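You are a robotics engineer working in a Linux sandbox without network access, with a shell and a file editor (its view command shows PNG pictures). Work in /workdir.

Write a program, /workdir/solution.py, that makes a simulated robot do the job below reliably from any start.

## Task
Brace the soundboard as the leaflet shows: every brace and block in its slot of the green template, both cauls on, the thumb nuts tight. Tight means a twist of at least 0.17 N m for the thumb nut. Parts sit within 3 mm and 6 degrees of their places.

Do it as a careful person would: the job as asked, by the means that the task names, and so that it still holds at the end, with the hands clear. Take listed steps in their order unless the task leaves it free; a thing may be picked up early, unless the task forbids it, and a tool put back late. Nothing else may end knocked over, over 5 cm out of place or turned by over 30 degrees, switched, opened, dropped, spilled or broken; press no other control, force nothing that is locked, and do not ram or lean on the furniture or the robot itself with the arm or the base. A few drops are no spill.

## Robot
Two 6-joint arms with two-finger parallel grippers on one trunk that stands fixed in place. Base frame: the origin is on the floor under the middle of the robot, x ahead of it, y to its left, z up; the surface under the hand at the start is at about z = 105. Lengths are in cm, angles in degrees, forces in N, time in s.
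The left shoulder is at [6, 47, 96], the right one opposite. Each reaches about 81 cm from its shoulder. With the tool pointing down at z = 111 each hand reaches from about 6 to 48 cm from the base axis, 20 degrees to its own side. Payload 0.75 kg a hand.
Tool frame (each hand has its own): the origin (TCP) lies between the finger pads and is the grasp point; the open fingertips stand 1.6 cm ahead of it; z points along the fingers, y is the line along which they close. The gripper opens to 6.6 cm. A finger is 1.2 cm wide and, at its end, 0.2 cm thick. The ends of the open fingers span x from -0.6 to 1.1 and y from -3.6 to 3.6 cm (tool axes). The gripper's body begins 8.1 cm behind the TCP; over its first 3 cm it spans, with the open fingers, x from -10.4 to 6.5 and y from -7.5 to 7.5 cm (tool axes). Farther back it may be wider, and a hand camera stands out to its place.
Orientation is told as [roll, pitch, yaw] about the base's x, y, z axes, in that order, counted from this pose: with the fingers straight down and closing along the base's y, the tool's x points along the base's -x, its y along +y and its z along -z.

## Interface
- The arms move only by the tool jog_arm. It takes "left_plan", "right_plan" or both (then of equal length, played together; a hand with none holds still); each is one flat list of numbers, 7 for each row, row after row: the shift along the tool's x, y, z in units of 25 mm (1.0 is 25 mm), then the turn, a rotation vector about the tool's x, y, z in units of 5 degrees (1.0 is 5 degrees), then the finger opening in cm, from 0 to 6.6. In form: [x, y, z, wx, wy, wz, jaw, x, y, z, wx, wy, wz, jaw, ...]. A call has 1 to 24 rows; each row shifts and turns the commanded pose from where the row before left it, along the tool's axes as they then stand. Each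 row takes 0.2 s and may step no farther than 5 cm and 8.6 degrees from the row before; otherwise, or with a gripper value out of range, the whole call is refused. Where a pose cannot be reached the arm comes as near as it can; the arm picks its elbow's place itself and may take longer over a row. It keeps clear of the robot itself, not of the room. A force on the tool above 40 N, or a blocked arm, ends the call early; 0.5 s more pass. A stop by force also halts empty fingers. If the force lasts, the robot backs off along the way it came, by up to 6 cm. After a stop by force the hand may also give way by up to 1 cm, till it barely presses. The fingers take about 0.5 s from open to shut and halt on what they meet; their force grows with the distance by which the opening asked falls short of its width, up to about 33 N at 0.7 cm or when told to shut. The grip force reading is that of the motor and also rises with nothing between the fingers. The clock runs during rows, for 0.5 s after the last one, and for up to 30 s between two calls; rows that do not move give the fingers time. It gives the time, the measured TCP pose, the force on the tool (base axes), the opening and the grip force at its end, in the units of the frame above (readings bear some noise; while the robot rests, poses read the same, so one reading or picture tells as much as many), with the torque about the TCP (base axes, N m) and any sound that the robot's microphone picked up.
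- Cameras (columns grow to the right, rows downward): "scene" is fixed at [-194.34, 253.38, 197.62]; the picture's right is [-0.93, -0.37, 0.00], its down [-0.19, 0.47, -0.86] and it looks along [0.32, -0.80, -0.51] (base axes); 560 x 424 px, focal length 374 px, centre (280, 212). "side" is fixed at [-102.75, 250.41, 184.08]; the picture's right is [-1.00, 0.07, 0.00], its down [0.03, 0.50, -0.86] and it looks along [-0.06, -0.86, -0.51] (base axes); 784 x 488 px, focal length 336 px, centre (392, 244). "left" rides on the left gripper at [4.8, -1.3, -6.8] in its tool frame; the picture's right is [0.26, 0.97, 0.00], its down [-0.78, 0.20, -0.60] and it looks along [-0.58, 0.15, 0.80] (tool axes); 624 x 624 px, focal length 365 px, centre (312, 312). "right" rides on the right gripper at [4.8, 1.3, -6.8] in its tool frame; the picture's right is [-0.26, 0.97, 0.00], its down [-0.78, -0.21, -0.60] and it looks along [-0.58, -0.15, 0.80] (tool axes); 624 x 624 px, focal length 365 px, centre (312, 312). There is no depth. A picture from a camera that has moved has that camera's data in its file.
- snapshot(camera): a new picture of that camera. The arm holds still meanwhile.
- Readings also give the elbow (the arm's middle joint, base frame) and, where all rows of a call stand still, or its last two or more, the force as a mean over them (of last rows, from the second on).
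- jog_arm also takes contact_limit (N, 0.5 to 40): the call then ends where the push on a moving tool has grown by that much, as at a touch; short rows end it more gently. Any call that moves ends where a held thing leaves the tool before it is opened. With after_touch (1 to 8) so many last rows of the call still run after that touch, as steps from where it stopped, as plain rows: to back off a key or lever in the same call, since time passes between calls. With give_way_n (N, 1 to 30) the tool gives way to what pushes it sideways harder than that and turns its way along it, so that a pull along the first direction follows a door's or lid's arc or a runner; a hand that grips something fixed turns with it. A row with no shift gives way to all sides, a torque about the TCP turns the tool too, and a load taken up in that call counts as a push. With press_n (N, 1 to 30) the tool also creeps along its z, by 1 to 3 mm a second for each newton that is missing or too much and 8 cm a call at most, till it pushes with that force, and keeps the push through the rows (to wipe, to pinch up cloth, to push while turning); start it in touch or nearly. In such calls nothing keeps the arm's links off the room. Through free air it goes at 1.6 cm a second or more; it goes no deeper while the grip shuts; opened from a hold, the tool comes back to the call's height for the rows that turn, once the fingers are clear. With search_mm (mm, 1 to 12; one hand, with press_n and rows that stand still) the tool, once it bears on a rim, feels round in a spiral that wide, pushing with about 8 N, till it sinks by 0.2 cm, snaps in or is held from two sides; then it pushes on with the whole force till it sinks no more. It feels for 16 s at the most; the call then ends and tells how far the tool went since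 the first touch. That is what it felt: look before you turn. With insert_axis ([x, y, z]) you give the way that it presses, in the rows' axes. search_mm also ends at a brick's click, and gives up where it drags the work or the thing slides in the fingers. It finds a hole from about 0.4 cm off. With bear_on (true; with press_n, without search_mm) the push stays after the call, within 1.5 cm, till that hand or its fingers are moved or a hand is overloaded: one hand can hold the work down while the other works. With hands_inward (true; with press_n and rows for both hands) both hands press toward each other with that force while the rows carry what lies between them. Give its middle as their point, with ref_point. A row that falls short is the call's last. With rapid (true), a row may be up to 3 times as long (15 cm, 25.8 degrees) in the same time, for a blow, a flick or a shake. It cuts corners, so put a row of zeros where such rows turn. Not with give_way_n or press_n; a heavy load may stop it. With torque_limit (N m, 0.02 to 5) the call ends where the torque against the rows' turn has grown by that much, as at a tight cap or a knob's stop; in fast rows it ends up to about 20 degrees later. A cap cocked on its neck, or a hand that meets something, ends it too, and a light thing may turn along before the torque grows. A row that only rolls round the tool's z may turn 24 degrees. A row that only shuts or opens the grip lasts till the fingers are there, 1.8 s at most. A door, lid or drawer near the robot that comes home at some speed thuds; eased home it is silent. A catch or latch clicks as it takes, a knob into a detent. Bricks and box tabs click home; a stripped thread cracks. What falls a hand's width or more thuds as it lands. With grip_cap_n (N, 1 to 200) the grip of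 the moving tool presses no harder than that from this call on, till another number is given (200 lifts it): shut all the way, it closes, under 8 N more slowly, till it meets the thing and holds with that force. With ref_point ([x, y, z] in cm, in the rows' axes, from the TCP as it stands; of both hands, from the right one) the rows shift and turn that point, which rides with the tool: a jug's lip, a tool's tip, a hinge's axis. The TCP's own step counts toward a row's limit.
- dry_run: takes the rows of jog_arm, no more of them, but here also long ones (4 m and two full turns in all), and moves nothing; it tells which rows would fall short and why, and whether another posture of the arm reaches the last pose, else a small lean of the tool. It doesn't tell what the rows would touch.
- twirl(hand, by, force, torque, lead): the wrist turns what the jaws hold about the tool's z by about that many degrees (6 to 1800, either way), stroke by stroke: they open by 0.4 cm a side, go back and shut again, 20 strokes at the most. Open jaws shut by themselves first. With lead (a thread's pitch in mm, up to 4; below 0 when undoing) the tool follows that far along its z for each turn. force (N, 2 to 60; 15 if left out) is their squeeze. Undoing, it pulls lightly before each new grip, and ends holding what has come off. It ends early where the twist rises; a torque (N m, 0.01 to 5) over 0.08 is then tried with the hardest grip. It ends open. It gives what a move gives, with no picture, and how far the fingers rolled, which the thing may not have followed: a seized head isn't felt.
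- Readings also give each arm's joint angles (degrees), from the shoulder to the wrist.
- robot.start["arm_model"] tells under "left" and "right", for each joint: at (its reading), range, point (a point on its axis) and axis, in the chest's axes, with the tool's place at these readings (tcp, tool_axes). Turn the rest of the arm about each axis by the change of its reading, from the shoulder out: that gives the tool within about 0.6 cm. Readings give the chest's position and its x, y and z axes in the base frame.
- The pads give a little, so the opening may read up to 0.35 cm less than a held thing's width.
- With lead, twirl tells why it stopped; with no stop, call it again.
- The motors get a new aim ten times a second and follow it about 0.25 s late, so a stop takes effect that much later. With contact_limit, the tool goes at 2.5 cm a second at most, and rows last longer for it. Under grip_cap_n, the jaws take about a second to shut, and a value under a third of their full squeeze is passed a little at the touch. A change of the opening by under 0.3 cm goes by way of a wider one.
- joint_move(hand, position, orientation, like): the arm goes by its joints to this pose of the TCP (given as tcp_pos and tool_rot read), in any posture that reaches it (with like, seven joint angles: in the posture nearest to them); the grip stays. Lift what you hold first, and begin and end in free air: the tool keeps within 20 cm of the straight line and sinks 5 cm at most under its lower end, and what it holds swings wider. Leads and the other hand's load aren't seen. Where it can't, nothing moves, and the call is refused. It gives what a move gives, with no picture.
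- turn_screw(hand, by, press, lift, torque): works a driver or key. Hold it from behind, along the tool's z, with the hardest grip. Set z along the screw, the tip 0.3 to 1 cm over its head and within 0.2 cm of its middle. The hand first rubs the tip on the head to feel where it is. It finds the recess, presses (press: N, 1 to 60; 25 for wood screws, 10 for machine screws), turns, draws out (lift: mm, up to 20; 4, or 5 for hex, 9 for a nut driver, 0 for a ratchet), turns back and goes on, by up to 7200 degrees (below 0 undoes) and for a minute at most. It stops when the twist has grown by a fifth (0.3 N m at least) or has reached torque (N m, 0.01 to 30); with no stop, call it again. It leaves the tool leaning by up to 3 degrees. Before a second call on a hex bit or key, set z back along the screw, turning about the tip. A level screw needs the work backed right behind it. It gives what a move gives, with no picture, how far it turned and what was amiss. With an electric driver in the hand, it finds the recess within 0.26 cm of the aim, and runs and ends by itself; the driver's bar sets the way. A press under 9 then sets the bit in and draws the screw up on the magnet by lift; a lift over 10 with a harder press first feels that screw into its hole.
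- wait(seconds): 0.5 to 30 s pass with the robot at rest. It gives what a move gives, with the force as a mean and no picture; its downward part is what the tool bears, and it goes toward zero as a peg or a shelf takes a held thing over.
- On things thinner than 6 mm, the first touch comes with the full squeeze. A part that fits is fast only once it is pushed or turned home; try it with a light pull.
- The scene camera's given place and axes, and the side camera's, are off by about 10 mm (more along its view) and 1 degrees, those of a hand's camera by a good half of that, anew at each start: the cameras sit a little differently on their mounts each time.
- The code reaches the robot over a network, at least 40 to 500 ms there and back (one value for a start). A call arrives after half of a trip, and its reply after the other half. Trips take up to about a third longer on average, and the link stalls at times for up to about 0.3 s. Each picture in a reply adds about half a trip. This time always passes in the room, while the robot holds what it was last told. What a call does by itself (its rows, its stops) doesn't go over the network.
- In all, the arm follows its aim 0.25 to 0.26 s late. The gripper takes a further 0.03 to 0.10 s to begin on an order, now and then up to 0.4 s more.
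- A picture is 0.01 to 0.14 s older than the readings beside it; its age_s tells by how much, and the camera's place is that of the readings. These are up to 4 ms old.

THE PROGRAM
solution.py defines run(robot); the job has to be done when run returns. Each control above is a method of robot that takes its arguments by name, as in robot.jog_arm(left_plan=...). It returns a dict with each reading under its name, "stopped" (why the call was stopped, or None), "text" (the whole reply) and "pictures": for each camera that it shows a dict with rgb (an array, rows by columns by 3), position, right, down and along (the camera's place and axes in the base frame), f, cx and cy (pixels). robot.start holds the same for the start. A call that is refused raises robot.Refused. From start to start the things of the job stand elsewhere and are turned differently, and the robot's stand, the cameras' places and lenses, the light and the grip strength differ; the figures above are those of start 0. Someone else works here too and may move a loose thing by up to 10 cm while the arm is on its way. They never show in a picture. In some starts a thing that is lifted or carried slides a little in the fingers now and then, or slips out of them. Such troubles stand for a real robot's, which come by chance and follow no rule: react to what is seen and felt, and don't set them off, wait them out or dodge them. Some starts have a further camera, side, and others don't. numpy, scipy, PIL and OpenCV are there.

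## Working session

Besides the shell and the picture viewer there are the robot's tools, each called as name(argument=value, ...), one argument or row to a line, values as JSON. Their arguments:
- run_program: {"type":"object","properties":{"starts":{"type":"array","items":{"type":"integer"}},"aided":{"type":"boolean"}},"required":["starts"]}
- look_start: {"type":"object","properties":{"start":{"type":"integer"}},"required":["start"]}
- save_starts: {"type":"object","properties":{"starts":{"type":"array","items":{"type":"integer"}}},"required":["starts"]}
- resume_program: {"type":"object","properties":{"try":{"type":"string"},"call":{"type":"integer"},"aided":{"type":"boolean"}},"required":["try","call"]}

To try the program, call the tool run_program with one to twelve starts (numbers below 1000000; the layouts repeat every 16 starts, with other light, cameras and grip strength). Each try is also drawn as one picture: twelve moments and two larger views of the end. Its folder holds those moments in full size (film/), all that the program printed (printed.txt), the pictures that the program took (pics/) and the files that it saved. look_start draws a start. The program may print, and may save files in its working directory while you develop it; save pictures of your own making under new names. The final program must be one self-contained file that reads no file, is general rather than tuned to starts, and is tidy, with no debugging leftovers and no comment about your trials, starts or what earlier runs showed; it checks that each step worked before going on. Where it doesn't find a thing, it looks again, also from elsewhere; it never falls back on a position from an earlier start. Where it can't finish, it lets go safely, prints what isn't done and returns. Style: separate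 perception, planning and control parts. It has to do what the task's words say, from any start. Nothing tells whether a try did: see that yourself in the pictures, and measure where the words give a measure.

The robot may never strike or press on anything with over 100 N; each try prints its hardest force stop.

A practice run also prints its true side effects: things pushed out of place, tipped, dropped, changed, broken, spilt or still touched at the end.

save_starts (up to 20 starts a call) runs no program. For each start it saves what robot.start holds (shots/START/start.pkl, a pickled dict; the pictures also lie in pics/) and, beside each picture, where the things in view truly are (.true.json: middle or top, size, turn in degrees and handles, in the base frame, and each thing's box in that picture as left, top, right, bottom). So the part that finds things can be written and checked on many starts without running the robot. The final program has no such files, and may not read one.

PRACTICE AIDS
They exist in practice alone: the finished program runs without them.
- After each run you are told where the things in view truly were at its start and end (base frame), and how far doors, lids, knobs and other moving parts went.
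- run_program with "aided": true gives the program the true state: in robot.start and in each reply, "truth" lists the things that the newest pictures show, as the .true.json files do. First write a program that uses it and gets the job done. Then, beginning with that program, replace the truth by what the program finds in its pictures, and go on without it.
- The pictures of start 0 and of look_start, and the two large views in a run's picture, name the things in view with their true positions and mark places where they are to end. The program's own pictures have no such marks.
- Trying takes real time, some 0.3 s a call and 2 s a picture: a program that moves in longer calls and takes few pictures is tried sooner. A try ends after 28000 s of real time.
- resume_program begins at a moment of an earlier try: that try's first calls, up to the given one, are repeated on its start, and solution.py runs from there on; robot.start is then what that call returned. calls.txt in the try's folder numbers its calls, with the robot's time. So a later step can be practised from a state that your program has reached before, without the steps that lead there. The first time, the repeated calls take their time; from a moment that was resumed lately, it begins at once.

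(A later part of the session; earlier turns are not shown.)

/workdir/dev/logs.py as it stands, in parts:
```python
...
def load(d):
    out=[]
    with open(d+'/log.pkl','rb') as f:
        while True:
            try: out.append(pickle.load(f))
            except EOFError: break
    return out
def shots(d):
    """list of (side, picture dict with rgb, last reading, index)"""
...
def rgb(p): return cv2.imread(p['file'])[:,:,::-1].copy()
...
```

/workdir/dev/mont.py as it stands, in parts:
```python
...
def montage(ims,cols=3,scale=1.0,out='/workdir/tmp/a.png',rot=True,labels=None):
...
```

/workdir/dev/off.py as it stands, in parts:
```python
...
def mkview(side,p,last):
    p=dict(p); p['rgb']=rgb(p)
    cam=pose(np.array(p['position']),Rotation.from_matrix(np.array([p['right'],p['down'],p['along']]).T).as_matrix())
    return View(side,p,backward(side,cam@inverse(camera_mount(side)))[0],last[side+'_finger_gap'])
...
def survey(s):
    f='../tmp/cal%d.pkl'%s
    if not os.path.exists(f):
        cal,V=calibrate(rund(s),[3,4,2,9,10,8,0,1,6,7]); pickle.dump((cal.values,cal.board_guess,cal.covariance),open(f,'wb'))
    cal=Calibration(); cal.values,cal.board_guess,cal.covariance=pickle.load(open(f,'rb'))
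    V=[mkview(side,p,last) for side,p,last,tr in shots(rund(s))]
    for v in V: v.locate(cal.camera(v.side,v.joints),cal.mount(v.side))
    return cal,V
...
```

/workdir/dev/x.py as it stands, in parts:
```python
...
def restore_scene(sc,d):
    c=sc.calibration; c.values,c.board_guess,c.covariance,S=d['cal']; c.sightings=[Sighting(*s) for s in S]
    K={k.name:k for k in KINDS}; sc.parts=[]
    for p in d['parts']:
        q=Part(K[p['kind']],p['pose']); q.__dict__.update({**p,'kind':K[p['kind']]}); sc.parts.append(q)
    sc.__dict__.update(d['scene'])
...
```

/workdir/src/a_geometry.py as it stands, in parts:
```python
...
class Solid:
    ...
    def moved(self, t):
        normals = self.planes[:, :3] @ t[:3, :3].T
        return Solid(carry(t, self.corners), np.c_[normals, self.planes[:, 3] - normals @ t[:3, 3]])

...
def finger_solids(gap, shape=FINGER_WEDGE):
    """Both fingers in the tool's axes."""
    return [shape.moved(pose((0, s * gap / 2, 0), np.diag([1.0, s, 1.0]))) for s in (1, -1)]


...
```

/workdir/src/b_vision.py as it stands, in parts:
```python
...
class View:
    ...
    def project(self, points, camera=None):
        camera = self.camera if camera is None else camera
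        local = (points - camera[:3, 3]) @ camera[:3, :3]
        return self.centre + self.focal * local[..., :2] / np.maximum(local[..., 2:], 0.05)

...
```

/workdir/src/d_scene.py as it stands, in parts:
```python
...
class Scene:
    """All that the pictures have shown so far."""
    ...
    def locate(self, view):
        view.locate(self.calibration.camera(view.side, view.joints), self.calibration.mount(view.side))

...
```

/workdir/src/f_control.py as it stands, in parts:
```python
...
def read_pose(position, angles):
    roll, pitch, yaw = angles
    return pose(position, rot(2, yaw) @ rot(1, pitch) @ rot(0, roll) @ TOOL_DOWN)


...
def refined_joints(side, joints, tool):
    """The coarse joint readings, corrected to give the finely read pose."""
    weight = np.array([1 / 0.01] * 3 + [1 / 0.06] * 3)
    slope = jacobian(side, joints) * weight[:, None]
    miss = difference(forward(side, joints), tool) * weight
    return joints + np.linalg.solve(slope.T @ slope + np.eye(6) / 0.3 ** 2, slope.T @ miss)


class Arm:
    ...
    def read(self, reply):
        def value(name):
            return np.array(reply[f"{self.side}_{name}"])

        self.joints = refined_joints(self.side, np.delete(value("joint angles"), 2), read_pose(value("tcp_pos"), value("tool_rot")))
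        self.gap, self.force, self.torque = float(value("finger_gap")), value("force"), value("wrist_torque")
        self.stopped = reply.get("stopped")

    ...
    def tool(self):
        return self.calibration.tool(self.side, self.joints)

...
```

```bash
cd /workdir; cat src/c_parts.py src/d_scene.py; cat dev/x.py dev/explib.py dev/core.py; cat solution.py
```

```text
# --- The parts ---------------------------------------------------------------------------------

FLAT = (0, 1, 5)
CAUL_HOLE_RADIUS, NUT_HOLE_RADIUS = 0.4, 0.3
NOTCH_HALF = 0.48


@dataclass(eq=False)
class Part:
    kind: Kind
    pose: np.ndarray
    distance: float = np.inf        # from how far its pose was measured
    notch_votes: float = 0.0        # above zero where the notch is seen on the side that the pose says
    placed: bool = False

    @property
    def solid(self):
        return self.kind.solid.moved(self.pose)

    @property
    def centre(self):
        return carry(self.pose, (0, 0, self.kind.size[2] / 2))


def part_lines(kind):
    """A part's edges: both ends, the normals of the faces that meet there, and the rise of the face above a foot edge."""
    length, width, height = kind.size
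    lines = []

    def circle(x, radius, z, outer=False):
        spokes = np.array([(np.cos(a), np.sin(a), 0) for a in np.linspace(0, 2 * np.pi, 17)])
        for a, b in zip(spokes, spokes[1:]):
            side = unit(a + b) if outer else UP
            lines.append(((x, 0, z) + radius * a, (x, 0, z) + radius * b, UP if z else side, side, 0 if z else height))

    if kind.family == "nut":
        circle(0, length / 2, height, True)
        circle(0, length / 2, 0, True)
        circle(0, NUT_HOLE_RADIUS, height)
        return [np.array(x, float) for x in zip(*lines)]
    for s in (1, -1):
        y, side, end = s * width / 2, (0, s, 0), (s, 0, 0)
        for (x0, z0), (x1, z1) in zip(kind.profile, kind.profile[1:]):
            lines.append(((x0, y, z0), (x1, y, z1), unit(np.array([z0 - z1, 0, x1 - x0])), side, 0))
        x, z = s * length / 2, kind.profile[0][1]
        lines.append(((x, -width / 2, z), (x, width / 2, z), UP, end, 0))
        lines.append(((-length / 2, y, 0), (length / 2, y, 0), side, side, z))
        lines.append(((x, -width / 2, 0), (x, width / 2, 0), end, end, z))
        if kind.family == "block":
            lines += [((x, t * width / 2, 0), (x, t * width / 2, z), end, (0, t, 0), 0) for t in (1, -1)]
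        if kind.family == "caul":
            circle(s * STUDS[1][0], CAUL_HOLE_RADIUS, height)
    return [np.array(x, float) for x in zip(*lines)]


PART_LINES = {kind: part_lines(kind) for kind in KINDS}


def part_edges(view, kind, at, solids=(), reach=2.0):
    """Points (in the part's frame) on the edges that the view shows, their normals in the picture, and their lines."""
    a, b, first, second, rise = PART_LINES[kind]
    sight = unit(carry(inverse(at), view.camera[:3, 3]) - (a + b) / 2)
    facing = np.maximum((sight * first).sum(axis=1), (sight * second).sum(axis=1)) > 0.05
    size = np.linalg.norm(b - a, axis=1)
    counts = np.where(size < 0.6, 1, np.clip(size / 0.3, 5, 40).astype(int)) * facing
    line = np.repeat(np.arange(len(a)), counts)
    share = np.concatenate([0.06 + 0.88 * (np.arange(n) + 0.5) / max(n, 1) for n in counts])
    points = a[line] + share[:, None] * (b - a)[line]
    world = carry(at, points)
    pixels = view.project(world)
    along = view.project(carry(at, points + 0.01 * (b - a)[line])) - pixels
    normals = unit(np.c_[-along[:, 1], along[:, 0]])
    face = np.abs(((view.project(world + rise[line, None] * at[:3, 2]) - pixels) * normals).sum(axis=1))
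    use = ((rise[line] == 0) | (face > 2 * reach + 2)) & (np.linalg.norm(along, axis=1) > 0.008)
    if kind.notch:
        use &= np.abs(np.abs(points[:, 0]) - kind.notch) > NOTCH_HALF + 0.2
    use[use] = view.sees(world[use], solids)
    return points[use], normals[use], line[use]


@dataclass
class Fit:
    """A part's pose as fitted to pictures, its standard errors (own axes) and the share of its edges that were found."""
    pose: np.ndarray
    errors: np.ndarray
    agreement: float


def stepped(at, freedoms, values):
    step = np.zeros(np.shape(values)[:-1] + (6,))
    step[..., list(freedoms)] = values
    return nudged(at, step)


def fit_part(kind, guess, views, solids=(), freedoms=FLAT, spread=(0.5, 0.5, 0.5, 5, 5, 5), reaches=(4, 2.5, 2)):
    """Moves a part that is already within a few pixels onto the edges in the pictures."""
    prior = prior_of(np.array(spread)[list(freedoms)])
    values = np.zeros(len(freedoms))
    for reach in reaches:
        now = stepped(guess, freedoms, values)
        matches, tried = [], 0
        for view in views:
            points, normals, _ = part_edges(view, kind, now, solids, reach)
            if len(points):
                found, strength = find_steps(view.colours, view.project(carry(now, points)), normals, reach)
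                matches.append((view, *(x[strength > 5] for x in (points, normals, found))))
                tried += len(points)
        if sum(len(m[1]) for m in matches) < 8:
            return None

        def misfit(x):
            at = stepped(guess, freedoms, x)
            return np.concatenate([((v.project(carry(at, p)) - f) * n).sum(axis=1) for v, p, n, f in matches])

        values, information, left = robust_fit(misfit, values, max(0.6, reach / 4), prior, 3)
    errors = np.zeros(6)
    errors[list(freedoms)] = np.sqrt(np.diag(np.linalg.inv(information / 4 + prior)))
    return Fit(stepped(guess, freedoms, values), errors, (np.abs(left) < 1.2).sum() / tried)


def notch_vote(view, kind, at, solids=()):
    """How much more clearly the notch shows on the side that the pose says than on the other."""
    eye = carry(inverse(at), view.camera[:3, 3])
    contrast = []
    for x in (kind.notch, -kind.notch):
        along = x + np.arange(-2.0, 2.01, 0.1)
        if kind is LOWER_CROSS:
            points = np.c_[along, np.zeros(len(along)), np.full(len(along), kind.size[2])]
        else:
            points = np.c_[along, np.full(len(along), np.sign(eye[1]) * kind.size[1] / 2), np.full(len(along), 0.45)]
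            sight = eye - points[len(points) // 2]
            if abs(sight[1]) * view.focal / (sight @ sight) < 1.5:
                return 0.0
        if not view.sees(carry(at, points), solids).all():
            return 0.0
        colours = np.log(sample(view.colours, view.project(carry(at, points))) + 10)
        inner = np.abs(along - x) < 0.75
        spread = np.linalg.norm(colours - np.median(colours[~inner], axis=0), axis=1)
        contrast.append(np.percentile(spread[inner], 75) - np.percentile(spread[~inner], 60))
    return float(np.clip((contrast[0] - contrast[1]) / 0.2, -1, 1))


def tints(view):
    """Red and blue against green, and the brightness, as logarithms."""
    r, g, b = (np.log(c + 4) for c in view.channels(0.8))
    return np.dstack([r - g, b - g, g])


def bench_samples(view):
    """The tints of pixels that may be the bench."""
    t = tints(view)[::6, ::6].reshape(-1, 3)
    return t[(t[:, 0] > 0.05) & (t[:, 1] < -0.28) & (t[:, 2] > 3.8)]


def bench_tint(samples):
    """The commonest of the tints."""
    centre = np.median(samples, axis=0)
    for width in (0.15, 0.08, 0.05):
        centre = np.median(samples[np.abs(samples[:, 1] - centre[1]) < width], axis=0)
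    return centre


class Colouring:
    """A picture sorted by colour, measured against the bench's."""

    def __init__(self, view, bench, solids):
        red, blue, light = np.moveaxis(tints(view) - bench, 2, 0)
        self.view, self.blue, self.light = view, blue, light
        self.hidden = view.finger_mask(0.2)
        for solid in solids:
            self.hidden |= view.silhouette(solid)
        self.bare = (np.abs(blue) < 0.09) & (np.abs(red) < 0.12) & (light > -0.9) & ~self.hidden
        level = np.median(light[self.bare]) if self.bare.any() else 0.0
        self.light -= level
        on_bench = np.zeros(red.shape, np.uint8)
        area = cv2.morphologyEx(self.bare.astype(np.uint8), cv2.MORPH_OPEN, np.ones((7, 7)))
        if area.any():
            cv2.fillConvexPoly(on_bench, cv2.convexHull(cv2.findNonZero(area)), 1)
        wood = ((blue > 0.1) | (self.light < -0.85)) & (red > np.where(self.light > 0.2, -0.45, -0.25))
        self.hidden |= on_bench == 0
        self.red = cv2.morphologyEx((wood & (red > 0.045) & (self.light > -1.0) | (red > 0.13)).astype(np.uint8),
                                    cv2.MORPH_OPEN, np.ones((5, 5))) > 0
        self.rest = (wood | (blue < -0.12)) & ~(cv2.dilate(self.red.astype(np.uint8), np.ones((5, 5))) > 0)

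    def blobs(self):
        """Each patch that may be a part, whether it has the blocks' red, and whether all of its length shows."""
        for mask, red in ((self.red, True), (self.rest, False)):
            cover = (self.hidden | (self.red & (not red))).astype(np.uint8)
            cover = cv2.dilate(cover, np.ones((9, 9)), borderValue=1)
            mask = cv2.morphologyEx((mask & ~self.hidden).astype(np.uint8), cv2.MORPH_OPEN, np.ones((3, 3)))
            count, labels, stats, _ = cv2.connectedComponentsWithStats(cv2.morphologyEx(mask, cv2.MORPH_CLOSE, np.ones((3, 3))))
            for n in range(1, count):
                if 60 < stats[n, cv2.CC_STAT_AREA] < 90000:
                    pixels = np.argwhere(labels == n)
                    spread = pixels - pixels.mean(axis=0)
                    along = spread @ np.linalg.eigh(spread.T @ spread)[1][:, 1]
                    cut = cover[tuple(pixels.T)] > 0
                    at_end = (along < along.min() + 5) | (along > along.max() - 5) | red
                    yield labels == n, red, (cut & at_end).sum() < 3 + 0.02 * len(pixels) * red and cut.mean() < 0.3


def blob_guesses(colouring, blob, red, floor):
    """The kinds and poses that a patch's size and colour allow."""
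    view = colouring.view
    pixels = cv2.findNonZero(blob.astype(np.uint8))[:, 0] + 0.5

    def footprint(height):
        (x, y), (a, b), yaw = cv2.minAreaRect(view.on_plane(pixels, floor + height)[:, :2].astype(np.float32))
        return x, y, max(a, b), min(a, b), yaw + (90 if b > a else 0)

    if red:
        x, y, length, _, _ = footprint(3.0)
        if 3.5 < length < 22:
            return [(kind, flat_pose(x, y, floor, yaw)) for kind in (NECK_BLOCK, TAIL_BLOCK) for yaw in range(0, 180, 30)]
        return []
    x, y, length, width, yaw = footprint(0.7)
    bright = np.percentile(colouring.light[blob], 85) > 0.12
    brassy = (colouring.blue[blob] < -0.12).mean()
    kinds = [k for k in KINDS if k.family == ("brace" if bright else "caul") and -1.2 < length - k.size[0] < 2.5 and brassy < 0.2]
    if 2 < width and length < 6 and (bright or brassy > 0.2):
        kinds.append(NUT)
    return [(kind, flat_pose(x, y, floor, yaw)) for kind in kinds]


def fit_blob(colouring, blob, kind, guess):
    """Lays a part's outline on a patch's. Gives the pose and the share of their areas that they have in common."""
    view = colouring.view
    image = cv2.GaussianBlur(blob.astype(np.float32) * 100, (0, 0), 1.2)
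    scale = view.focal / np.linalg.norm(guess[:3, 3] - view.camera[:3, 3])
    values = np.zeros(3)
    for reach in (1.2, 0.8, 0.5, 0.3) if kind.family == "block" else (0.7, 0.35):
        now = stepped(guess, FLAT, values)
        points, normals = outline_points(view, kind.solid.moved(now).corners, 4)
        pixels = view.project(points)
        found, strength = find_steps(image, pixels, normals, max(2.0, reach * scale))
        use = (strength > 8) & (sample(colouring.hidden.view(np.uint8), found + 3 * normals) == 0)
        if use.sum() < 6:
            return guess, 0.0
        points, normals, found = carry(inverse(now), points[use]), normals[use], found[use]
        values = robust_fit(lambda x: ((view.project(carry(stepped(guess, FLAT, x), points)) - found) * normals).sum(axis=1),
                            values, max(1.0, reach * scale / 2), prior_of(2, 2, 40), 2)[0]
    at = stepped(guess, FLAT, values)
    shown = view.silhouette(kind.solid.moved(at)) & ~colouring.hidden
    return at, (shown & blob).sum() / (shown | blob).sum()


def spot_parts(colouring, floor=TABLE_Z):
    """The loose parts that a picture shows from end to end."""
    view, parts = colouring.view, []
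    for blob, red, whole in colouring.blobs():
        guesses = blob_guesses(colouring, blob, red, floor) if whole else []
        tries = [(*fit_blob(colouring, blob, kind, guess), kind) for kind, guess in guesses]
        at, overlap, kind = max(tries, key=lambda t: t[1], default=(None, 0, None))
        if overlap > 0.68:
            fit = fit_part(kind, at, [view])
            if fit and fit.agreement > 0.58:
                vote = notch_vote(view, kind, fit.pose) if kind.notch else 0.0
                parts.append(Part(kind, fit.pose, np.linalg.norm(at[:3, 3] - view.camera[:3, 3]), vote))
                parts[-1].dbg = overlap, fit.agreement
    return parts


# --- What is where ---------------------------------------------------------------------------------

HALF_TURN = flat_pose(0, 0, 0, 180)
LEAFLET_SOLID = Solid([(x, y, z) for y in (-22, 21) for x, z in ((17.8, TABLE_Z), (26, 107), (38, 107), (38, TABLE_Z))])
GRID, GRID_ORIGIN, GRID_SHAPE = 0.2, np.array([0.0, -90.0]), (600, 900)


def grid_cells(points):
    """Row and column of points in the maps of the bench."""
    cells = ((points[..., :2] - GRID_ORIGIN) / GRID).astype(int)
    return np.clip(cells[..., 0], 0, GRID_SHAPE[0] - 1), np.clip(cells[..., 1], 0, GRID_SHAPE[1] - 1)


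def paint(grid, points, value):
    """Sets the cells within the hull of the points."""
    corners = np.round(((points[:, 1::-1] - GRID_ORIGIN[::-1]) / GRID - 0.5) * 8).astype(np.int32)
    cv2.fillConvexPoly(grid, cv2.convexHull(corners), float(value), shift=3)


def grown(grid, margin):
    return cv2.dilate(grid, cv2.getStructuringElement(cv2.MORPH_ELLIPSE, (2 * round(margin / GRID) + 1,) * 2))


class Scene:
    """All that the pictures have shown so far."""

    def __init__(self):
        self.calibration = Calibration()
        self.board_found = False
        self.parts = []
        self.filled = []
        self.tint_samples = {side: np.zeros((0, 3)) for side in SIDES}
        self.bare = np.zeros(GRID_SHAPE, np.uint8)

    @property
    def board(self):
        return self.calibration.board()

    def locate(self, view):
        view.locate(self.calibration.camera(view.side, view.joints), self.calibration.mount(view.side))

    def solids(self, without=None):
        return [p.solid for p in self.parts if p is not without]

    def studs(self):
        return [s.moved(self.board) for s in STUD_SOLIDS]

    def count_sightings(self, side, on_board):
        return sum(s.side == side and s.on_board == on_board for s in self.calibration.sightings)

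    def learn_fingers(self, view):
        sighting = sight_fingers(view, self.calibration.mount(view.side), not self.count_sightings(view.side, False))
        if sighting:
            self.calibration.add(sighting)
            self.locate(view)
        return bool(sighting)

    def learn_board(self, view, solids=()):
        """Uses the template's edges, where the picture shows them, to refine the calibration."""
        calibration = self.calibration
        if not self.board_found:
            guess = spot_board(view)
            if guess is None:
                return False
            calibration.board_guess = guess
        prior = calibration.camera_prior(view.side, view.joints)
        rough = np.sqrt(np.diag(np.linalg.inv(prior))[3:]).max() > 0.5
        sighting = sight_board(view, self.board, self.solids() + list(solids), self.filled, prior, rough)
        if sighting:
            self.board_found = True
            calibration.add(sighting)
            self.locate(view)
        return bool(sighting)

    def learn_tint(self, view):
        self.tint_samples[view.side] = np.vstack([self.tint_samples[view.side], bench_samples(view)[::3]])

    def colouring(self, view):
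        return Colouring(view, bench_tint(self.tint_samples[view.side]), [BOARD_SOLID.moved(self.board)])

    def learn_parts(self, view):
        """Notes the loose parts in a picture, and forgets those that are gone. Gives the ones seen."""
        colouring = self.colouring(view)
        self.mark_bare(view, colouring.bare)
        for part in [p for p in self.parts if not p.placed]:
            area = view.silhouette(part.solid) & ~colouring.hidden
            if view.sees(part.solid.corners).mean() > 0.4 and area.sum() > 60 and colouring.bare[area].mean() > 0.8:
                self.parts.remove(part)
        return [self.merge(found) for found in spot_parts(colouring) if found.distance < 62]

    def merge(self, found):
        for part in [p for p in self.parts if not p.placed]:
            if np.linalg.norm(part.centre - found.centre) > 1.4:
                continue
            same = part.kind is found.kind
            if same:
                if part.pose[:3, 0] @ found.pose[:3, 0] < 0:
                    found.pose, found.notch_votes = found.pose @ HALF_TURN, -found.notch_votes
                part.notch_votes += found.notch_votes
            if found.distance < max(part.distance, 30):
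                part.kind, part.pose, part.distance = found.kind, found.pose, found.distance
                part.notch_votes = part.notch_votes if same else found.notch_votes
            return part
        self.parts.append(found)
        return found

    def mark_bare(self, view, bare):
        rows, columns = np.mgrid[2:GRID_SHAPE[0]:5, 2:GRID_SHAPE[1]:5]
        ground = np.dstack([GRID_ORIGIN[0] + GRID * (rows + 0.5), GRID_ORIGIN[1] + GRID * (columns + 0.5), rows * 0 + TABLE_Z])
        pixels = view.project(ground)
        seen = view.in_frame(pixels) & (np.linalg.norm(ground - view.camera[:3, 3], axis=2) < 65)
        seen &= sample(cv2.erode(bare.astype(np.uint8), np.ones((5, 5))), pixels) > 0
        self.bare |= cv2.resize(seen.astype(np.uint8), GRID_SHAPE[::-1], interpolation=cv2.INTER_NEAREST)

    def bench_limits(self):
        """The least and greatest x and y of the bench, in the board's frame."""
        cells = np.argwhere(cv2.erode(self.bare, np.ones((11, 11)))[::5, ::5])
        if len(cells) < 500:
            return np.array([-20.0, -60.0]), np.array([36.0, 60.0])
        points = carry(inverse(self.board), np.c_[GRID_ORIGIN + 5 * GRID * cells, np.zeros(len(cells))])[:, :2]
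        return np.percentile(points, 0.2, axis=0) - 1, np.percentile(points, 99.8, axis=0) + 1

    def relief(self, without=None):
        """The height of everything on and round the bench."""
        heights = np.full(GRID_SHAPE, TABLE_Z, np.float32)
        low, high = self.bench_limits()
        outline = template_outline()[0]
        tops = [(BOARD_SOLID.corners, BOARD_Z), (np.c_[outline, np.zeros(len(outline))], TEMPLATE_Z),
                (box((-60, 60), (low[1] - 40, low[1] - 1), (0, 1)).corners, 106),
                (box((-60, 60), (high[1] + 12, high[1] + 40), (0, 1)).corners, 106),
                (box((high[0] + 1, 70), (-99, 99), (0, 1)).corners, 200)]
        tops += [(box((17.8 + 0.3 * (z - TABLE_Z), 38), (-22, 21), (0, 1)).corners, z + 1) for z in range(80, 107)]
        tops = [(carry(self.board, corners), z) for corners, z in tops]
        tops += [(s.corners, s.corners[:, 2].max()) for s in self.solids(without) + self.studs()]
        for corners, z in sorted(tops, key=lambda top: top[1]):
            paint(heights, corners, z)
        return Relief(heights)


class Relief:
    """A height map, also widened by a small and by a large margin."""

    def __init__(self, heights):
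        self.exact, self.close, self.wide = heights, grown(heights, 0.2), grown(heights, 1.2)

    def headroom(self, points, level):
        """The least height of a set of points (..., n, 3) above one of the maps."""
        return (points[..., 2] - level[grid_cells(points)]).min(axis=-1)
"""experiment helpers, exec'd after core"""
import pickle,time,os
from explib import Log
_out=open('notes.txt','a')
def say(*a):
    print(*a,file=_out); _out.flush()
_snap=Arm.snapshot
VIEWS=[]
def _s(self):
    v=_snap(self); VIEWS.append(v); return v
Arm.snapshot=_s
_send=Arm.send
LAG=[]
def _sd(self,commands,jaws=None,**o):
    k=self.command_known; q0=self.joints
    r=_send(self,commands,jaws,**o)
    LAG.append((self.side,k and r,self.rising.copy(),q0,self.joints,backward(self.side,self.command)[0],self.aim,self.force,self.gap))
    if self.stopped: say('STOP',self.side,self.stopped)
    return r
Arm.send=_sd
def ncalls(rig): return rig.arms['left'].robot.n
def dump(rig,name):
    sc=rig.scene; c=sc.calibration
    d=dict(cal=(c.values,c.board_guess,c.covariance,[(s.side,s.joints,s.camera,s.covariance,s.on_board) for s in c.sightings]),
      parts=[{**p.__dict__,'kind':p.kind.name} for p in sc.parts],scene={k:v for k,v in sc.__dict__.items() if k not in('calibration','parts')},
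      arms={s:{k:v for k,v in a.__dict__.items() if k not in('robot','calibration')} for s,a in rig.arms.items()},lag=LAG,
      views=[(v.side,v.joints,v.gap,v.focal) for v in VIEWS],call=ncalls(rig))
    pickle.dump(d,open(name+'.pkl','wb')); say('DUMP',name,'call',ncalls(rig),'clock',rig.arms['left'].robot.last['clock'])
def restore_scene(sc,d):
    c=sc.calibration; c.values,c.board_guess,c.covariance,S=d['cal']; c.sightings=[Sighting(*s) for s in S]
    K={k.name:k for k in KINDS}; sc.parts=[]
    for p in d['parts']:
        q=Part(K[p['kind']],p['pose']); q.__dict__.update({**p,'kind':K[p['kind']]}); sc.parts.append(q)
    sc.__dict__.update(d['scene'])
def restore(rig,f):
    d=pickle.load(open(f,'rb')); restore_scene(rig.scene,d)
    for s,a in rig.arms.items(): a.__dict__.update(d['arms'][s])
    rig.arms['left'].robot.n=d['call']
def f6(a): return ' '.join('%.2f'%x for x in a)
def slot_pose(sc,n):
    k,x,y,yaw=SLOTS[n]; return sc.board@flat_pose(x,y,FLOOR_Z,yaw)
def orient(p):
    if p.notch_votes<0: p.pose=p.pose@HALF_TURN; p.notch_votes*=-1
def truth_rel(rig,name,goal,reply=None):
    pass
import numpy as np, pickle, time
from kin import *
class Log:
    def __init__(s,robot):
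        s.n=0; s.r=robot; s.Refused=robot.Refused; s.start=robot.start; s.last=robot.start; s.f=open('log.pkl','wb'); s.put('start',{},robot.start); s.t0=time.time()
    def put(s,n,k,a):
        b=dict(a); b.pop('text',None) if n=='snapshot' else None
        b['pictures']={c:{x:y for x,y in p.items() if x!='rgb'} for c,p in a.get('pictures',{}).items()}
        pickle.dump((n,k,b),s.f); s.f.flush()
    def __getattr__(s,n):
        def f(**k):
            s.n+=1; a=getattr(s.r,n)(**k); s.put(n,k,a)
            if 'clock' in a: s.last=a
            return a
        return f
class Arm:
    def __init__(s,robot,side):
        s.r=robot; s.side=side; s.jaw=6.6; s.sync()
    def get(s,k): return s.r.last[s.side+'_'+k]
    def sync(s): s.p=np.array(s.get('tcp_pos')); s.R=rpy(s.get('tool_rot'))
    def rows(s,p,R,jaw=None,step=2.5,ang=6):
        if jaw is not None: s.jaw=jaw
        rv=Rot.from_matrix(s.R.T@R).as_rotvec(degrees=True)
        n=int(max(1,np.ceil(np.linalg.norm(p-s.p)/step),np.ceil(np.linalg.norm(rv)/ang)))
        d=(p-s.p)/n; out=[]
        for i in range(n):
            out.append(list(s.R.T@d/2.5)+list(rv/n/5)+[s.jaw])
            s.R=s.R@Rot.from_rotvec(rv/n,degrees=True).as_matrix(); s.p=s.p+d
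        return out
    def go(s,p,r,jaw=None,step=2.5,ang=6,hold=0,quiet=False,**k):
        R=rpy(r) if np.shape(r)==(3,) else r
        p=np.array(p,float)
        if ik(s.side,p,R) is None: print('UNREACHABLE',p,r)
        rows=s.rows(p,R,jaw,step,ang)+[[0]*6+[s.jaw]]*hold
        while rows:
            a=s.r.jog_arm(**{s.side+'_plan':[float(x) for r_ in rows[:24] for x in r_]},**k); rows=rows[24:]
            if a['stopped']: break
        if not quiet: print('GO',s.side,p.round(2),to_rpy(R).round(1),'->',s.get('tcp_pos'),s.get('tool_rot'),'F',s.get('force'),'q',s.get('joint angles'),'gap',s.get('finger_gap'),s.get('grasp_force'),a['stopped'],a['clock'])
        return a
    def snap(s): return s.r.snapshot(camera=s.side)
def pose(yaw,pitch,roll=0):
    return rz(yaw)@ry(pitch)@rx(roll)@R0
import glob as _g
for _f in sorted(_g.glob('/workdir/src/*.py')): exec(compile(open(_f).read(),_f,'exec'))
np.set_printoptions(precision=2,suppress=True,linewidth=170)
import sys; sys.path.insert(0,'/workdir/dev')
exec(open('/workdir/dev/core.py').read()); exec(open('/workdir/dev/x.py').read())
def run(robot):
    r=Log(robot); rig=Rig(r); sc=rig.scene; restore(rig,'/workdir/runs/009_start0/survey.pkl')
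    L,R=rig.arms['left'],rig.arms['right']
    # hand pictures
    rig.travel('right',tool_pose((42,-17,100),75,35),6.6)
    for yaw in (0,-90):
        rig.travel('left',tool_pose((42,10,97),yaw,0),2.0); R.snapshot()
    rig.rest('right')
    p=[p for p in sc.parts if p.kind is LOWER_CROSS][0]; orient(p); goal=slot_pose(sc,0)
    c=best_carry(sc,sc.relief(p),p.kind,p.pose,[goal]); say(c.side,c.cost,f6(c.grasp.tool[:3,3]),f6(pose_angles(c.grasp.tool)))
    rig.inspect(c.side,p,p.pose@c.grasp.tool); orient(p); say(f6(p.pose[:3,3]),p.notch_votes)
    hold=rig.pick(c.side,p,c.grasp); say('hold',f6(difference(inverse(c.grasp.tool),hold)))
    goal=slot_pose(sc,0); T=shifted(goal,UP*2.0)@inverse(hold)
    rig.travel(c.side,T,None,p,hold); L.settle(T); p.pose=L.tool@hold
    v=rig.look(c.side,p.solid); p.pose=L.tool@hold
    pts=carry(p.pose,p.kind.solid.corners)
    w=rig.look_at('right',pts,R.tool,30,45)
    rig.scene.hold=hold
    for vs in ([v],[w],[v,w]):
        f=fit_part(p.kind,p.pose,vs,[s for s in v.fingers],range(6)); say(f and (f6(difference(p.pose,f.pose)),f6(f.errors),f.agreement))
    dump(rig,'hover')
```

View /workdir/start0/pics/000_left.png

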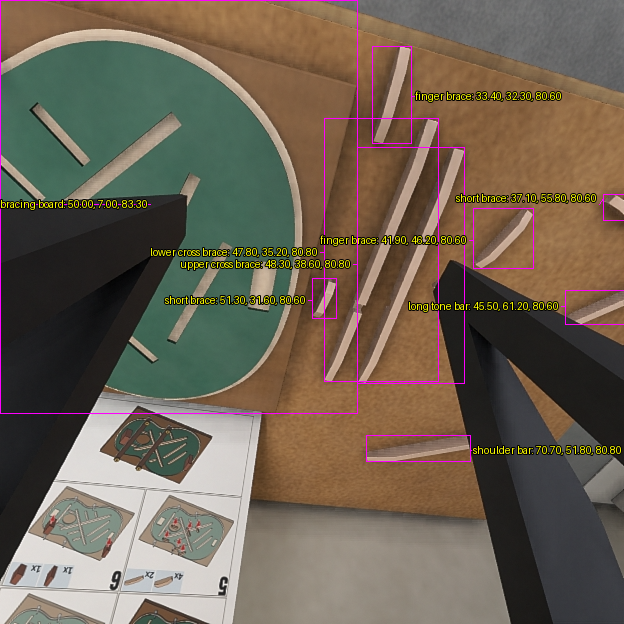

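```bash
cd /workdir/dev; cat > t_lag.py <<'E'
import sys,pickle,numpy as np
np.set_printoptions(precision=2,suppress=True,linewidth=170)
d=pickle.load(open(sys.argv[1],'rb'))
for l in d['lag']:
    print(l[0],l[1],l[2].astype(int),'q',l[4].round(1),'q-qc',l[4]-l[5])
E
python t_lag.py ../runs/009_start0/survey.pkl; cat ../runs/009_start0/calls.txt | cut -c1-200 | head -60
```

```text
left False [0 1 0 0 1 0] q [ 33.6   6.3  65.2   0.1 108.   33.4] q-qc [-0.05 -0.5   0.79  0.18 -0.41 -0.13]
right False [0 1 0 0 1 0] q [-31.2   3.3  69.3  -0.3 107.6 -31.1] q-qc [ 0.12 -0.46  0.88  0.06 -0.54  0.09]
right True [1 0 1 1 1 1] q [ 14.1 -14.8  94.    2.8 109.5  14.7] q-qc [-0.35  0.64  0.28  0.07 -0.2  -0.44]
left True [1 1 0 1 0 0] q [ 42.9  31.9  30.4   2.7 121.8  19.8] q-qc [ -2.05  -9.57  18.13  -0.96 -12.57   2.87]
left True [1 1 0 0 0 0] q [ 43.7  33.5  29.   -2.9 106.5  -1.5] q-qc [-2.18 -9.22 16.47 -1.3  -8.16  3.32]
left True [0 0 1 1 0 0] q [ 36.6   9.   96.1  10.2  53.3 -36.6] q-qc [-1.68 -1.03  2.37 -2.35 -1.71  4.48]
left True [0 1 0 0 1 1] q [33.1 18.5 79.   5.5 83.2 54.4] q-qc [-2.13 -3.14  4.85 -0.38 -2.73  2.88]
left True [0 0 0 0 1 0] q [ 27.9  -7.6  85.4   5.  100.1  56.6] q-qc [-0.86 -2.97  4.47 -0.36 -2.02  4.26]
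left True [0 0 1 0 1 0] q [ 13.1 -19.9  98.1   1.3 105.2  21.3] q-qc [-1.15 -4.08  4.06  0.41 -0.99  4.45]
right True [1 1 0 1 0 0] q [ 42.   31.9  31.7   3.3 124.8  16.3] q-qc [-2.91 -9.58 19.42 -0.39 -9.55 -0.56]
right True [1 1 0 0 0 0] q [ 42.2  33.6  31.5   1.5 108.   -3.7] q-qc [-2.95 -9.52 19.11 -0.01 -8.25  0.18]
right True [1 0 1 1 0 0] q [ 47.4  30.4  65.2  10.2  64.7 -25.8] q-qc [-2.86 -0.91  4.63 -0.14 -1.58  0.02]
right True [0 1 0 1 1 1] q [ 43.6  43.6  38.2  10.5 101.   64.4] q-qc [-2.59 -5.42 11.53 -0.27 -5.02 -0.86]
right True [0 0 1 1 1 1] q [ 40.4  14.5  58.9  11.  109.   65.4] q-qc [-2.61 -1.42  4.35 -0.14 -1.6  -0.16]
right True [1 0 1 0 1 0] q [ 37.9   6.4  69.8   8.3 109.4  44.5] q-qc [-2.94 -1.08  3.05  0.04 -0.58  0.49]
right True [0 0 1 0 0 0] q [ 21.5  -6.7  85.5   5.8 108.1  27.3] q-qc [-3.21 -0.78  2.05  0.04  0.28  0.13]
right True [0 1 0 0 0 0] q [  7.1  11.7  66.5   1.4 100.   11.6] q-qc [-3.54 -2.34  4.36  0.14 -0.81 -0.42]
left True [1 1 0 1 1 1] q [ 22.4 -11.4  90.6   2.8 104.2  30.7] q-qc [-1.48 -4.18  4.79  0.07 -1.72  4.31]
left True [0 0 1 0 1 0] q [ -1.  -18.6  97.1  -0.8 105.5   6.3] q-qc [-2.61 -4.81  5.    0.7  -0.87  3.15]
left True [0 1 0 0 1 0] q [-26.6 -14.1  93.7  -4.1 104.7 -20.3] q-qc [-5.91 -5.88  6.72  1.41 -1.15 -0.1 ]
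left True [1 1 0 1 0 1] q [-9.8  4.4 75.6 -0.8 95.  -2.7] q-qc [-4.42 -6.31  8.73  0.62 -2.41  1.25]
1 1.5 s jog_arm
2 2.2 s joint_move
3 3.3 s jog_arm
4 4.0 s joint_move
5 6.8 s jog_arm
6 8.7 s jog_arm
7 8.7 s snapshot
8 14.0 s jog_arm
9 14.1 s snapshot
10 17.0 s jog_arm
11 17.1 s snapshot
12 21.6 s jog_arm
13 21.7 s snapshot
14 24.2 s jog_arm
15 26.1 s jog_arm
16 28.9 s jog_arm
17 28.9 s snapshot
18 32.1 s jog_arm
19 32.2 s snapshot
20 35.4 s jog_arm
21 35.5 s snapshot
22 40.4 s jog_arm
23 40.4 s snapshot
24 43.1 s jog_arm
25 44.7 s jog_arm
26 44.8 s snapshot
27 47.3 s jog_arm
28 47.4 s snapshot
29 50.4 s jog_arm
30 50.5 s snapshot
31 52.6 s jog_arm
32 52.7 s snapshot
33 55.3 s jog_arm
34 55.4 s snapshot
35 57.5 s jog_arm
36 57.5 s snapshot
37 59.9 s jog_arm
38 59.9 s snapshot
```

```bash
cd /workdir/dev; cat t_log.py logs.py; ls ../runs/010_start0 ../runs/010_start0/pics; cat ../runs/010_start0/notes.txt
```

```text
from logs import *
import sys
exec(open('/workdir/dev/core.py').read())
d=sys.argv[1]; side=sys.argv[2]; a0=int(sys.argv[3]); a1=int(sys.argv[4])
for i,(n,k,a) in enumerate(load(d)):
    if 'clock' in a and a0<=i<a1 and (side+'_plan' in k or k.get('hand')==side or n=='start'):
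        print(i,n[:3],len(k.get(side+'_plan',[]))//7,a['clock'],a[side+'_tcp_pos'],a[side+'_tool_rot'],a[side+'_joint angles'],a[side+'_force'],a[side+'_finger_gap'],[l[:150] for l in a['text'].split('\n') if not re.match(r'(left_|right_|clock|chest|stops so|(left|right) joints allow)',l)] if (re:=__import__('re')) else '')
import pickle, numpy as np, cv2, glob, os
def load(d):
    out=[]
    with open(d+'/log.pkl','rb') as f:
        while True:
            try: out.append(pickle.load(f))
            except EOFError: break
    return out
def shots(d):
    """list of (side, picture dict with rgb, last reading, index)"""
    log=load(d); out=[]; last=None
    files=sorted(glob.glob(d+'/pics/*.png'),key=lambda f:int(os.path.basename(f).split('_')[0]))
    files=[f for f in files if not os.path.basename(f).startswith('000')]
    i=0
    for n,k,a in log:
        if 'clock' in a: last=a
        if n=='snapshot':
            c=k['camera']; p=dict(a['pictures'][c]); p['file']=files[i]; i+=1
            out.append((c,p,last,a.get('truth')))
    return out
def rgb(p): return cv2.imread(p['file'])[:,:,::-1].copy()
def things(d):
    o={}
    for n,k,a in load(d):
        t=a.get('truth')
        if t is None: continue
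        for x in (t['things'] if isinstance(t,dict) else t): o[(x['name'],tuple(x['centre']))]=x
    return list(o.values())
../runs/010_start0:
calls.txt
film
film.png
log.pkl
notes.txt
pics
printed.txt
solution.py

../runs/010_start0/pics:
048_left.json
048_left.png
052_right.json
052_right.png
054_right.json
054_right.png
058_left.json
058_left.png
left 0.2884987234042199 0.17 0.00 2.21 0.00 -5.00 0.00
47.22 34.99 80.00 2.0
pick miss 0.74 1.29 -0.27 -0.25 -0.65 -3.31
gap 0.0 [-4.5  0.4  2.4] 0.91 1.13 -0.10 -0.29 -0.34 -2.92
```

```bash
cd /workdir/dev; python t_log.py ../runs/009_start0 left 0 20 | cut -c1-420; python - <<'E'
from logs import *
l=load('../runs/009_start0')
print(l[6][2]['text']); print({k:v for k,v in l[6][2].items() if k not in('text','truth','pictures')})
E
```

```text
0 sta 0 0.0 [37.6, 25.85, 104.75] [0.4, 0.7, -0.1] [33.7, 4.5, 0.0, 86.9, 0.1, 89.5, 33.6] [-0.3, 0.1, 0.9] 6.64 []
1 jog 4 1.5 [37.55, 26.03, 114.63] [-0.3, -0.3, -0.2] [33.6, 6.4, 0.0, 65.2, 0.1, 108.0, 33.4] [-5.9, 3.7, -5.5] 6.64 []
2 joi 0 2.2 [37.55, 26.03, 114.67] [-0.3, -0.3, -0.2] [33.6, 6.5, 0.0, 65.1, 0.1, 108.1, 33.4] [-6.1, 4.2, -5.3] 6.64 []
6 jog 8 8.7 [39.21, 15.05, 112.27] [-0.9, 4.7, -24.5] [42.9, 32.0, 0.0, 30.4, 2.8, 121.8, 19.7] [-15.2, 15.1, -20.6] 6.64 ['left hand out of reach, approached as far as the arm can: row 6 (row 6: joint 5 at its end (1 is at the shoulder); short by 0.4 cm and 1.0 degrees)']
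8 jog 7 14.0 [44.28, 11.82, 111.97] [2.9, -11.0, -44.3] [43.7, 33.6, 0.0, 29.0, -2.9, 106.4, -1.4] [2.1, -0.5, 4.2] 6.64 []
10 jog 8 17.0 [42.06, 16.69, 98.53] [4.8, -23.0, -69.6] [36.6, 9.1, 0.0, 96.0, 10.2, 53.3, -36.6] [7.0, -4.9, 1.4] 6.64 []
12 jog 18 21.6 [42.41, 20.97, 98.72] [-2.6, 4.9, 21.9] [33.0, 18.6, 0.0, 79.0, 5.6, 83.1, 54.3] [-7.4, 4.2, -2.0] 6.64 []
14 jog 8 24.2 [33.48, 30.48, 112.96] [-4.5, 2.9, 27.6] [27.9, -7.5, 0.0, 85.4, 5.1, 100.1, 56.6] [2.9, -1.7, -2.3] 6.64 []
15 jog 7 26.1 [28.88, 41.23, 112.46] [0.0, 3.6, 7.9] [13.1, -19.9, 0.0, 98.0, 1.3, 105.3, 21.2] [5.3, -1.7, 2.9] 6.64 []
clock: 8.7
left_tcp_pos: [39.21, 15.05, 112.27]
left_tool_rot: [-0.9, 4.7, -24.5]
left_force: [-15.2, 15.1, -20.6]
left_wrist_torque: [-2.33, -2.46, 0.23]
left_finger_gap: 6.64
left_grasp_force: 0.0
left_joint angles: [42.9, 32.0, 0.0, 30.4, 2.8, 121.8, 19.7]
left_elbow: [21.37, 32.91, 118.14]
left hand out of reach, approached as far as the arm can: row 6 (row 6: joint 5 at its end (1 is at the shoulder); short by 0.4 cm and 1.0 degrees)
right_tcp_pos: [29.56, -40.12, 112.41]
right_tool_rot: [0.5, 9.2, 0.2]
right_force: [5.2, 0.0, 3.3]
right_wrist_torque: [-0.06, -0.07, 0.0]
right_finger_gap: 6.6
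right_grasp_force: 0.0
right_joint angles: [14.1, -14.8, 0.0, 94.0, 2.8, 109.5, 14.6]
right_elbow: [4.22, -47.54, 126.44]
left joints allow a turn about the tool's z of: [190.0, -150.0]
chest position: [-0.02, -0.02, 96.0]
chest axes: [[1.0, 0.0, 0.0], [0.0, 1.0, 0.0], [0.0, 0.0, 1.0]]
{'stopped': None, 'clock': 8.7, 'left_tcp_pos': [39.21, 15.05, 112.27], 'left_tool_rot': [-0.9, 4.7, -24.5], 'left_force': [-15.2, 15.1, -20.6], 'left_wrist_torque': [-2.33, -2.46, 0.23], 'left_finger_gap': 6.64, 'left_grasp_force': 0.0, 'left_joint angles': [42.9, 32.0, 0.0, 30.4, 2.8, 121.8, 19.7], 'left_elbow': [21.37, 32.91, 118.14], 'left hand out of reach, approached as far as the arm can': 'row 6 (row 6: joint 5 at its end (1 is at the shoulder); short by 0.4 cm and 1.0 degrees)', 'right_tcp_pos': [29.56, -40.12, 112.41], 'right_tool_rot': [0.5, 9.2, 0.2], 'right_force': [5.2, 0.0, 3.3], 'right_wrist_torque': [-0.06, -0.07, 0.0], 'right_finger_gap': 6.6, 'right_grasp_force': 0.0, 'right_joint angles': [14.1, -14.8, 0.0, 94.0, 2.8, 109.5, 14.6], 'right_elbow': [4.22, -47.54, 126.44], "left joints allow a turn about the tool's z of": [190.0, -150.0], 'chest position': [-0.02, -0.02, 96.0], 'chest axes': [[1.0, 0.0, 0.0], [0.0, 1.0, 0.0], [0.0, 0.0, 1.0]]}
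```

```bash
cd /workdir/dev; python mont.py ../runs/010_start0/pics/052_right.png ../runs/010_start0/pics/054_right.png; cat mont.py
```

```text
import cv2, numpy as np
def montage(ims,cols=3,scale=1.0,out='/workdir/tmp/a.png',rot=True,labels=None):
    o=[]
    for i,im in enumerate(ims):
        if isinstance(im,str): im=cv2.imread(im)
        if rot: im=cv2.rotate(im,cv2.ROTATE_180)
        if scale!=1: im=cv2.resize(im,None,fx=scale,fy=scale,interpolation=cv2.INTER_AREA if scale<1 else cv2.INTER_CUBIC)
        im=np.ascontiguousarray(im)
        cv2.putText(im,str(labels[i] if labels is not None else i),(3,14),0,0.5,(0,255,255),1,cv2.LINE_AA)
        o.append(im)
    while len(o)%cols: o.append(o[0]*0)
    cv2.imwrite(out,np.vstack([np.hstack(o[i:i+cols]) for i in range(0,len(o),cols)]))
```

```bash
cd /workdir/dev; python -c "
from mont import *
montage(['../runs/010_start0/pics/052_right.png','../runs/010_start0/pics/054_right.png'],2)"; python - <<'E'
import pickle
s=pickle.load(open('/workdir/shots/0/start.pkl','rb'))
for j in s['arm_model']['left'].items(): print(j)
E
```

```text
('at', [33.73, 4.53, 0.0, 86.86, 0.12, 89.47, 33.56])
('range', [[-175.0, 175.0], [-104.0, 70.0], [0.0, 0.0], [2.0, 178.0], [-175.0, 175.0], [-105.0, 126.0], [-175.0, 175.0]])
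('point', [[6.0, 47.0, -4.81], [6.0, 47.0, 0.0], [6.0, 47.0, 0.0], [12.91, 42.39, 29.44], [29.54, 31.28, 28.95], [37.85, 25.73, 28.71], [37.71, 25.8, 18.23]])
('axis', [[0.0, 0.0, -1.0], [0.5553, 0.8316, 0.0], [0.0, 0.0, 0.0], [0.5553, 0.8316, 0.0], [-0.8314, 0.5552, 0.0243], [0.5553, 0.8317, -0.002], [0.0136, -0.0067, 0.9999]])
('slides', [False, False, False, False, False, False, False])
('tcp', [37.58, 25.87, 8.73])
('tool_axes', [[-0.9999, 0.0022, 0.0129], [0.0023, 1.0, 0.0066], [-0.0129, 0.0067, -0.9999]])
```

View /workdir/tmp/a.png

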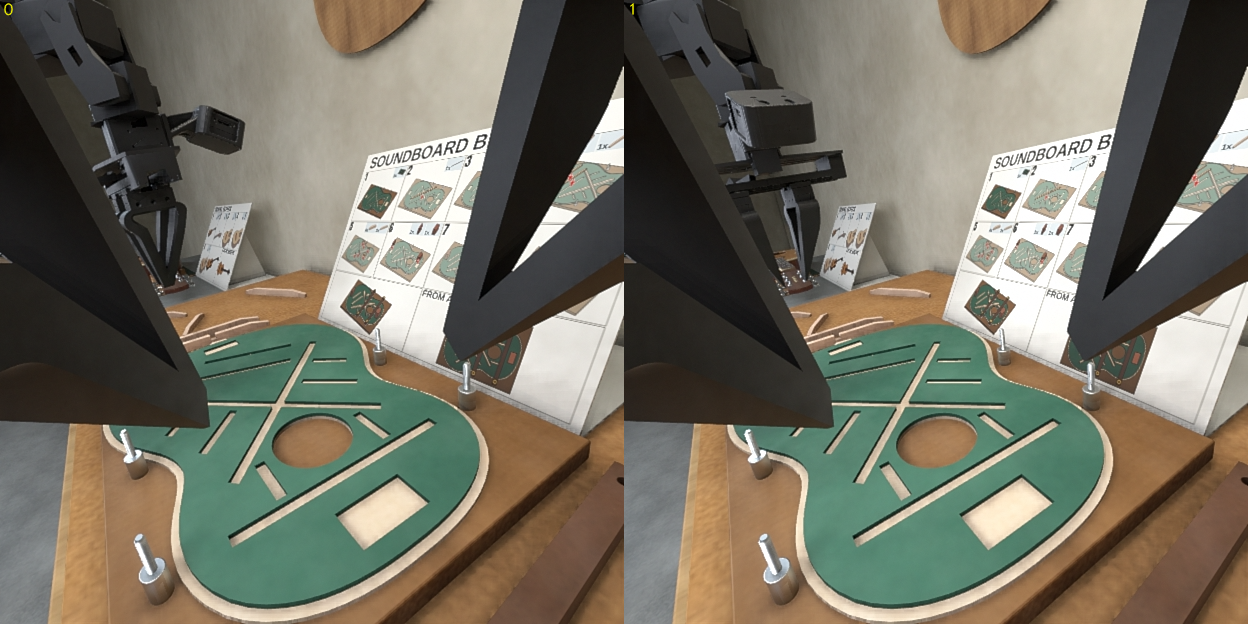

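```bash
cd /workdir/dev; cat off.py; cat > t_hand.py <<'E'
from off import *
from mont import *
exec(open('x.py').read().replace("open('notes.txt','a')","open('/dev/null','a')"))
sc=Scene(); restore_scene(sc,pickle.load(open('../runs/009_start0/survey.pkl','rb')))
S=shots('../runs/010_start0'); 
import glob
ims=[]
for (c,p,last,t),f in zip(S,['052_right','054_right']):
    p['file']='../runs/010_start0/pics/%s.png'%f
    v=mkview(c,p,last); sc.locate(v)
    q=refined_joints('left',np.delete(last['left_joint angles'],2),read_pose(np.array(last['left_tcp_pos']),last['left_tool_rot']))
    T=sc.calibration.tool('left',q)
    k=3; im=cv2.resize(v.rgb[:,:,::-1],None,fx=k,fy=k,interpolation=cv2.INTER_CUBIC); im=np.clip(im*1.8,0,255).astype(np.uint8)
    for s in HAND_SOLIDS+finger_solids(2.0)+finger_solids(2.0,FINGER_ROOT):
        px=v.project(s.moved(T).corners)*k
        cv2.polylines(im,[cv2.convexHull(px.astype(np.int32))],True,(0,255,255),1,cv2.LINE_AA)
    ims.append(im[300*k:,340*k:])
montage(ims,2,0.8)
E
python t_hand.py
```

```text
import sys,time
from logs import *
exec(open('/workdir/dev/core.py').read())
def mkview(side,p,last):
    p=dict(p); p['rgb']=rgb(p)
    cam=pose(np.array(p['position']),Rotation.from_matrix(np.array([p['right'],p['down'],p['along']]).T).as_matrix())
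    return View(side,p,backward(side,cam@inverse(camera_mount(side)))[0],last[side+'_finger_gap'])
def calibrate(d,order=None,verbose=True):
    S=shots(d); cal=Calibration(); first=True; V=[]; nf={s:0 for s in SIDES}; o=[]
    for i in order or range(len(S)):
        side,p,last,tr=S[i]; v=mkview(side,p,last); V.append(v); v.i=i
        v.locate(cal.camera(side,v.joints),cal.mount(side))
        f=None
        if v.gap>1.4 and (nf[side]<4 or v.gap<6):
            f=sight_fingers(v,cal.mount(side),nf[side]==0)
            if f: cal.add(f); nf[side]+=1
            v.locate(cal.camera(side,v.joints),cal.mount(side))
        if first:
            b=spot_board(v); first=b is None
            if first: continue
            cal.board_guess=b
        prior=cal.camera_prior(side,v.joints); sd=np.sqrt(np.diag(np.linalg.inv(prior)))
        s=sight_board(v,cal.board(),[],[],prior,sd[3:].max()>.5)
        if s:
            e=difference(inverse(cal.board())@v.camera,s.camera); cal.add(s); o.append('%d:%.2f/%.2f'%(i,np.linalg.norm(e[:3]),np.linalg.norm(e[3:])))
        else: o.append('%d:-'%i)
    for v in V: v.locate(cal.camera(v.side,v.joints),cal.mount(v.side))
    if verbose:
        print(d[-12:],' '.join(o),nf); b=cal.board(); print('  board',b[:2,3],round(yaw_of(b),2),'rms',np.sqrt(np.mean((cal.left*2.5)**2)).round(2))
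        if verbose>1:
            for s in SIDES: print('  ',cal.errors(s))
    return cal,V
import pickle,os
LAY=pickle.load(open('/workdir/dev/layouts.pkl','rb'))
def rund(s): return '../runs/%s_start%d'%('004' if s<8 else '007',s)
def survey(s):
    f='../tmp/cal%d.pkl'%s
    if not os.path.exists(f):
        cal,V=calibrate(rund(s),[3,4,2,9,10,8,0,1,6,7]); pickle.dump((cal.values,cal.board_guess,cal.covariance),open(f,'wb'))
    cal=Calibration(); cal.values,cal.board_guess,cal.covariance=pickle.load(open(f,'rb'))
    V=[mkview(side,p,last) for side,p,last,tr in shots(rund(s))]
    for v in V: v.locate(cal.camera(v.side,v.joints),cal.mount(v.side))
    return cal,V
def true_parts(s,cal,T=None):
    T=T or LAY[s]; b=[t for t in LAY[s] if t['name']=='bracing board']; c=b[0]['centre'] if b else [50,2]
    M=cal.board()@inverse(flat_pose(c[0],c[1]+.5,0,0)); out=[]
    for t in T:
        k=[k for k in KINDS if k.name in t['name']]
        if k: out.append((k[0],M@flat_pose(*t['centre'][:2],80,t['yaw']+(90 if k[0].family=='block' else 0))))
    return out
def silhouette(v,solid):
    m=np.zeros(v.rgb.shape[:2],'u1'); cv2.fillConvexPoly(m,cv2.convexHull(np.round((v.project(solid.corners)-.5)*8).astype('i4')),1,shift=3); return m
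```

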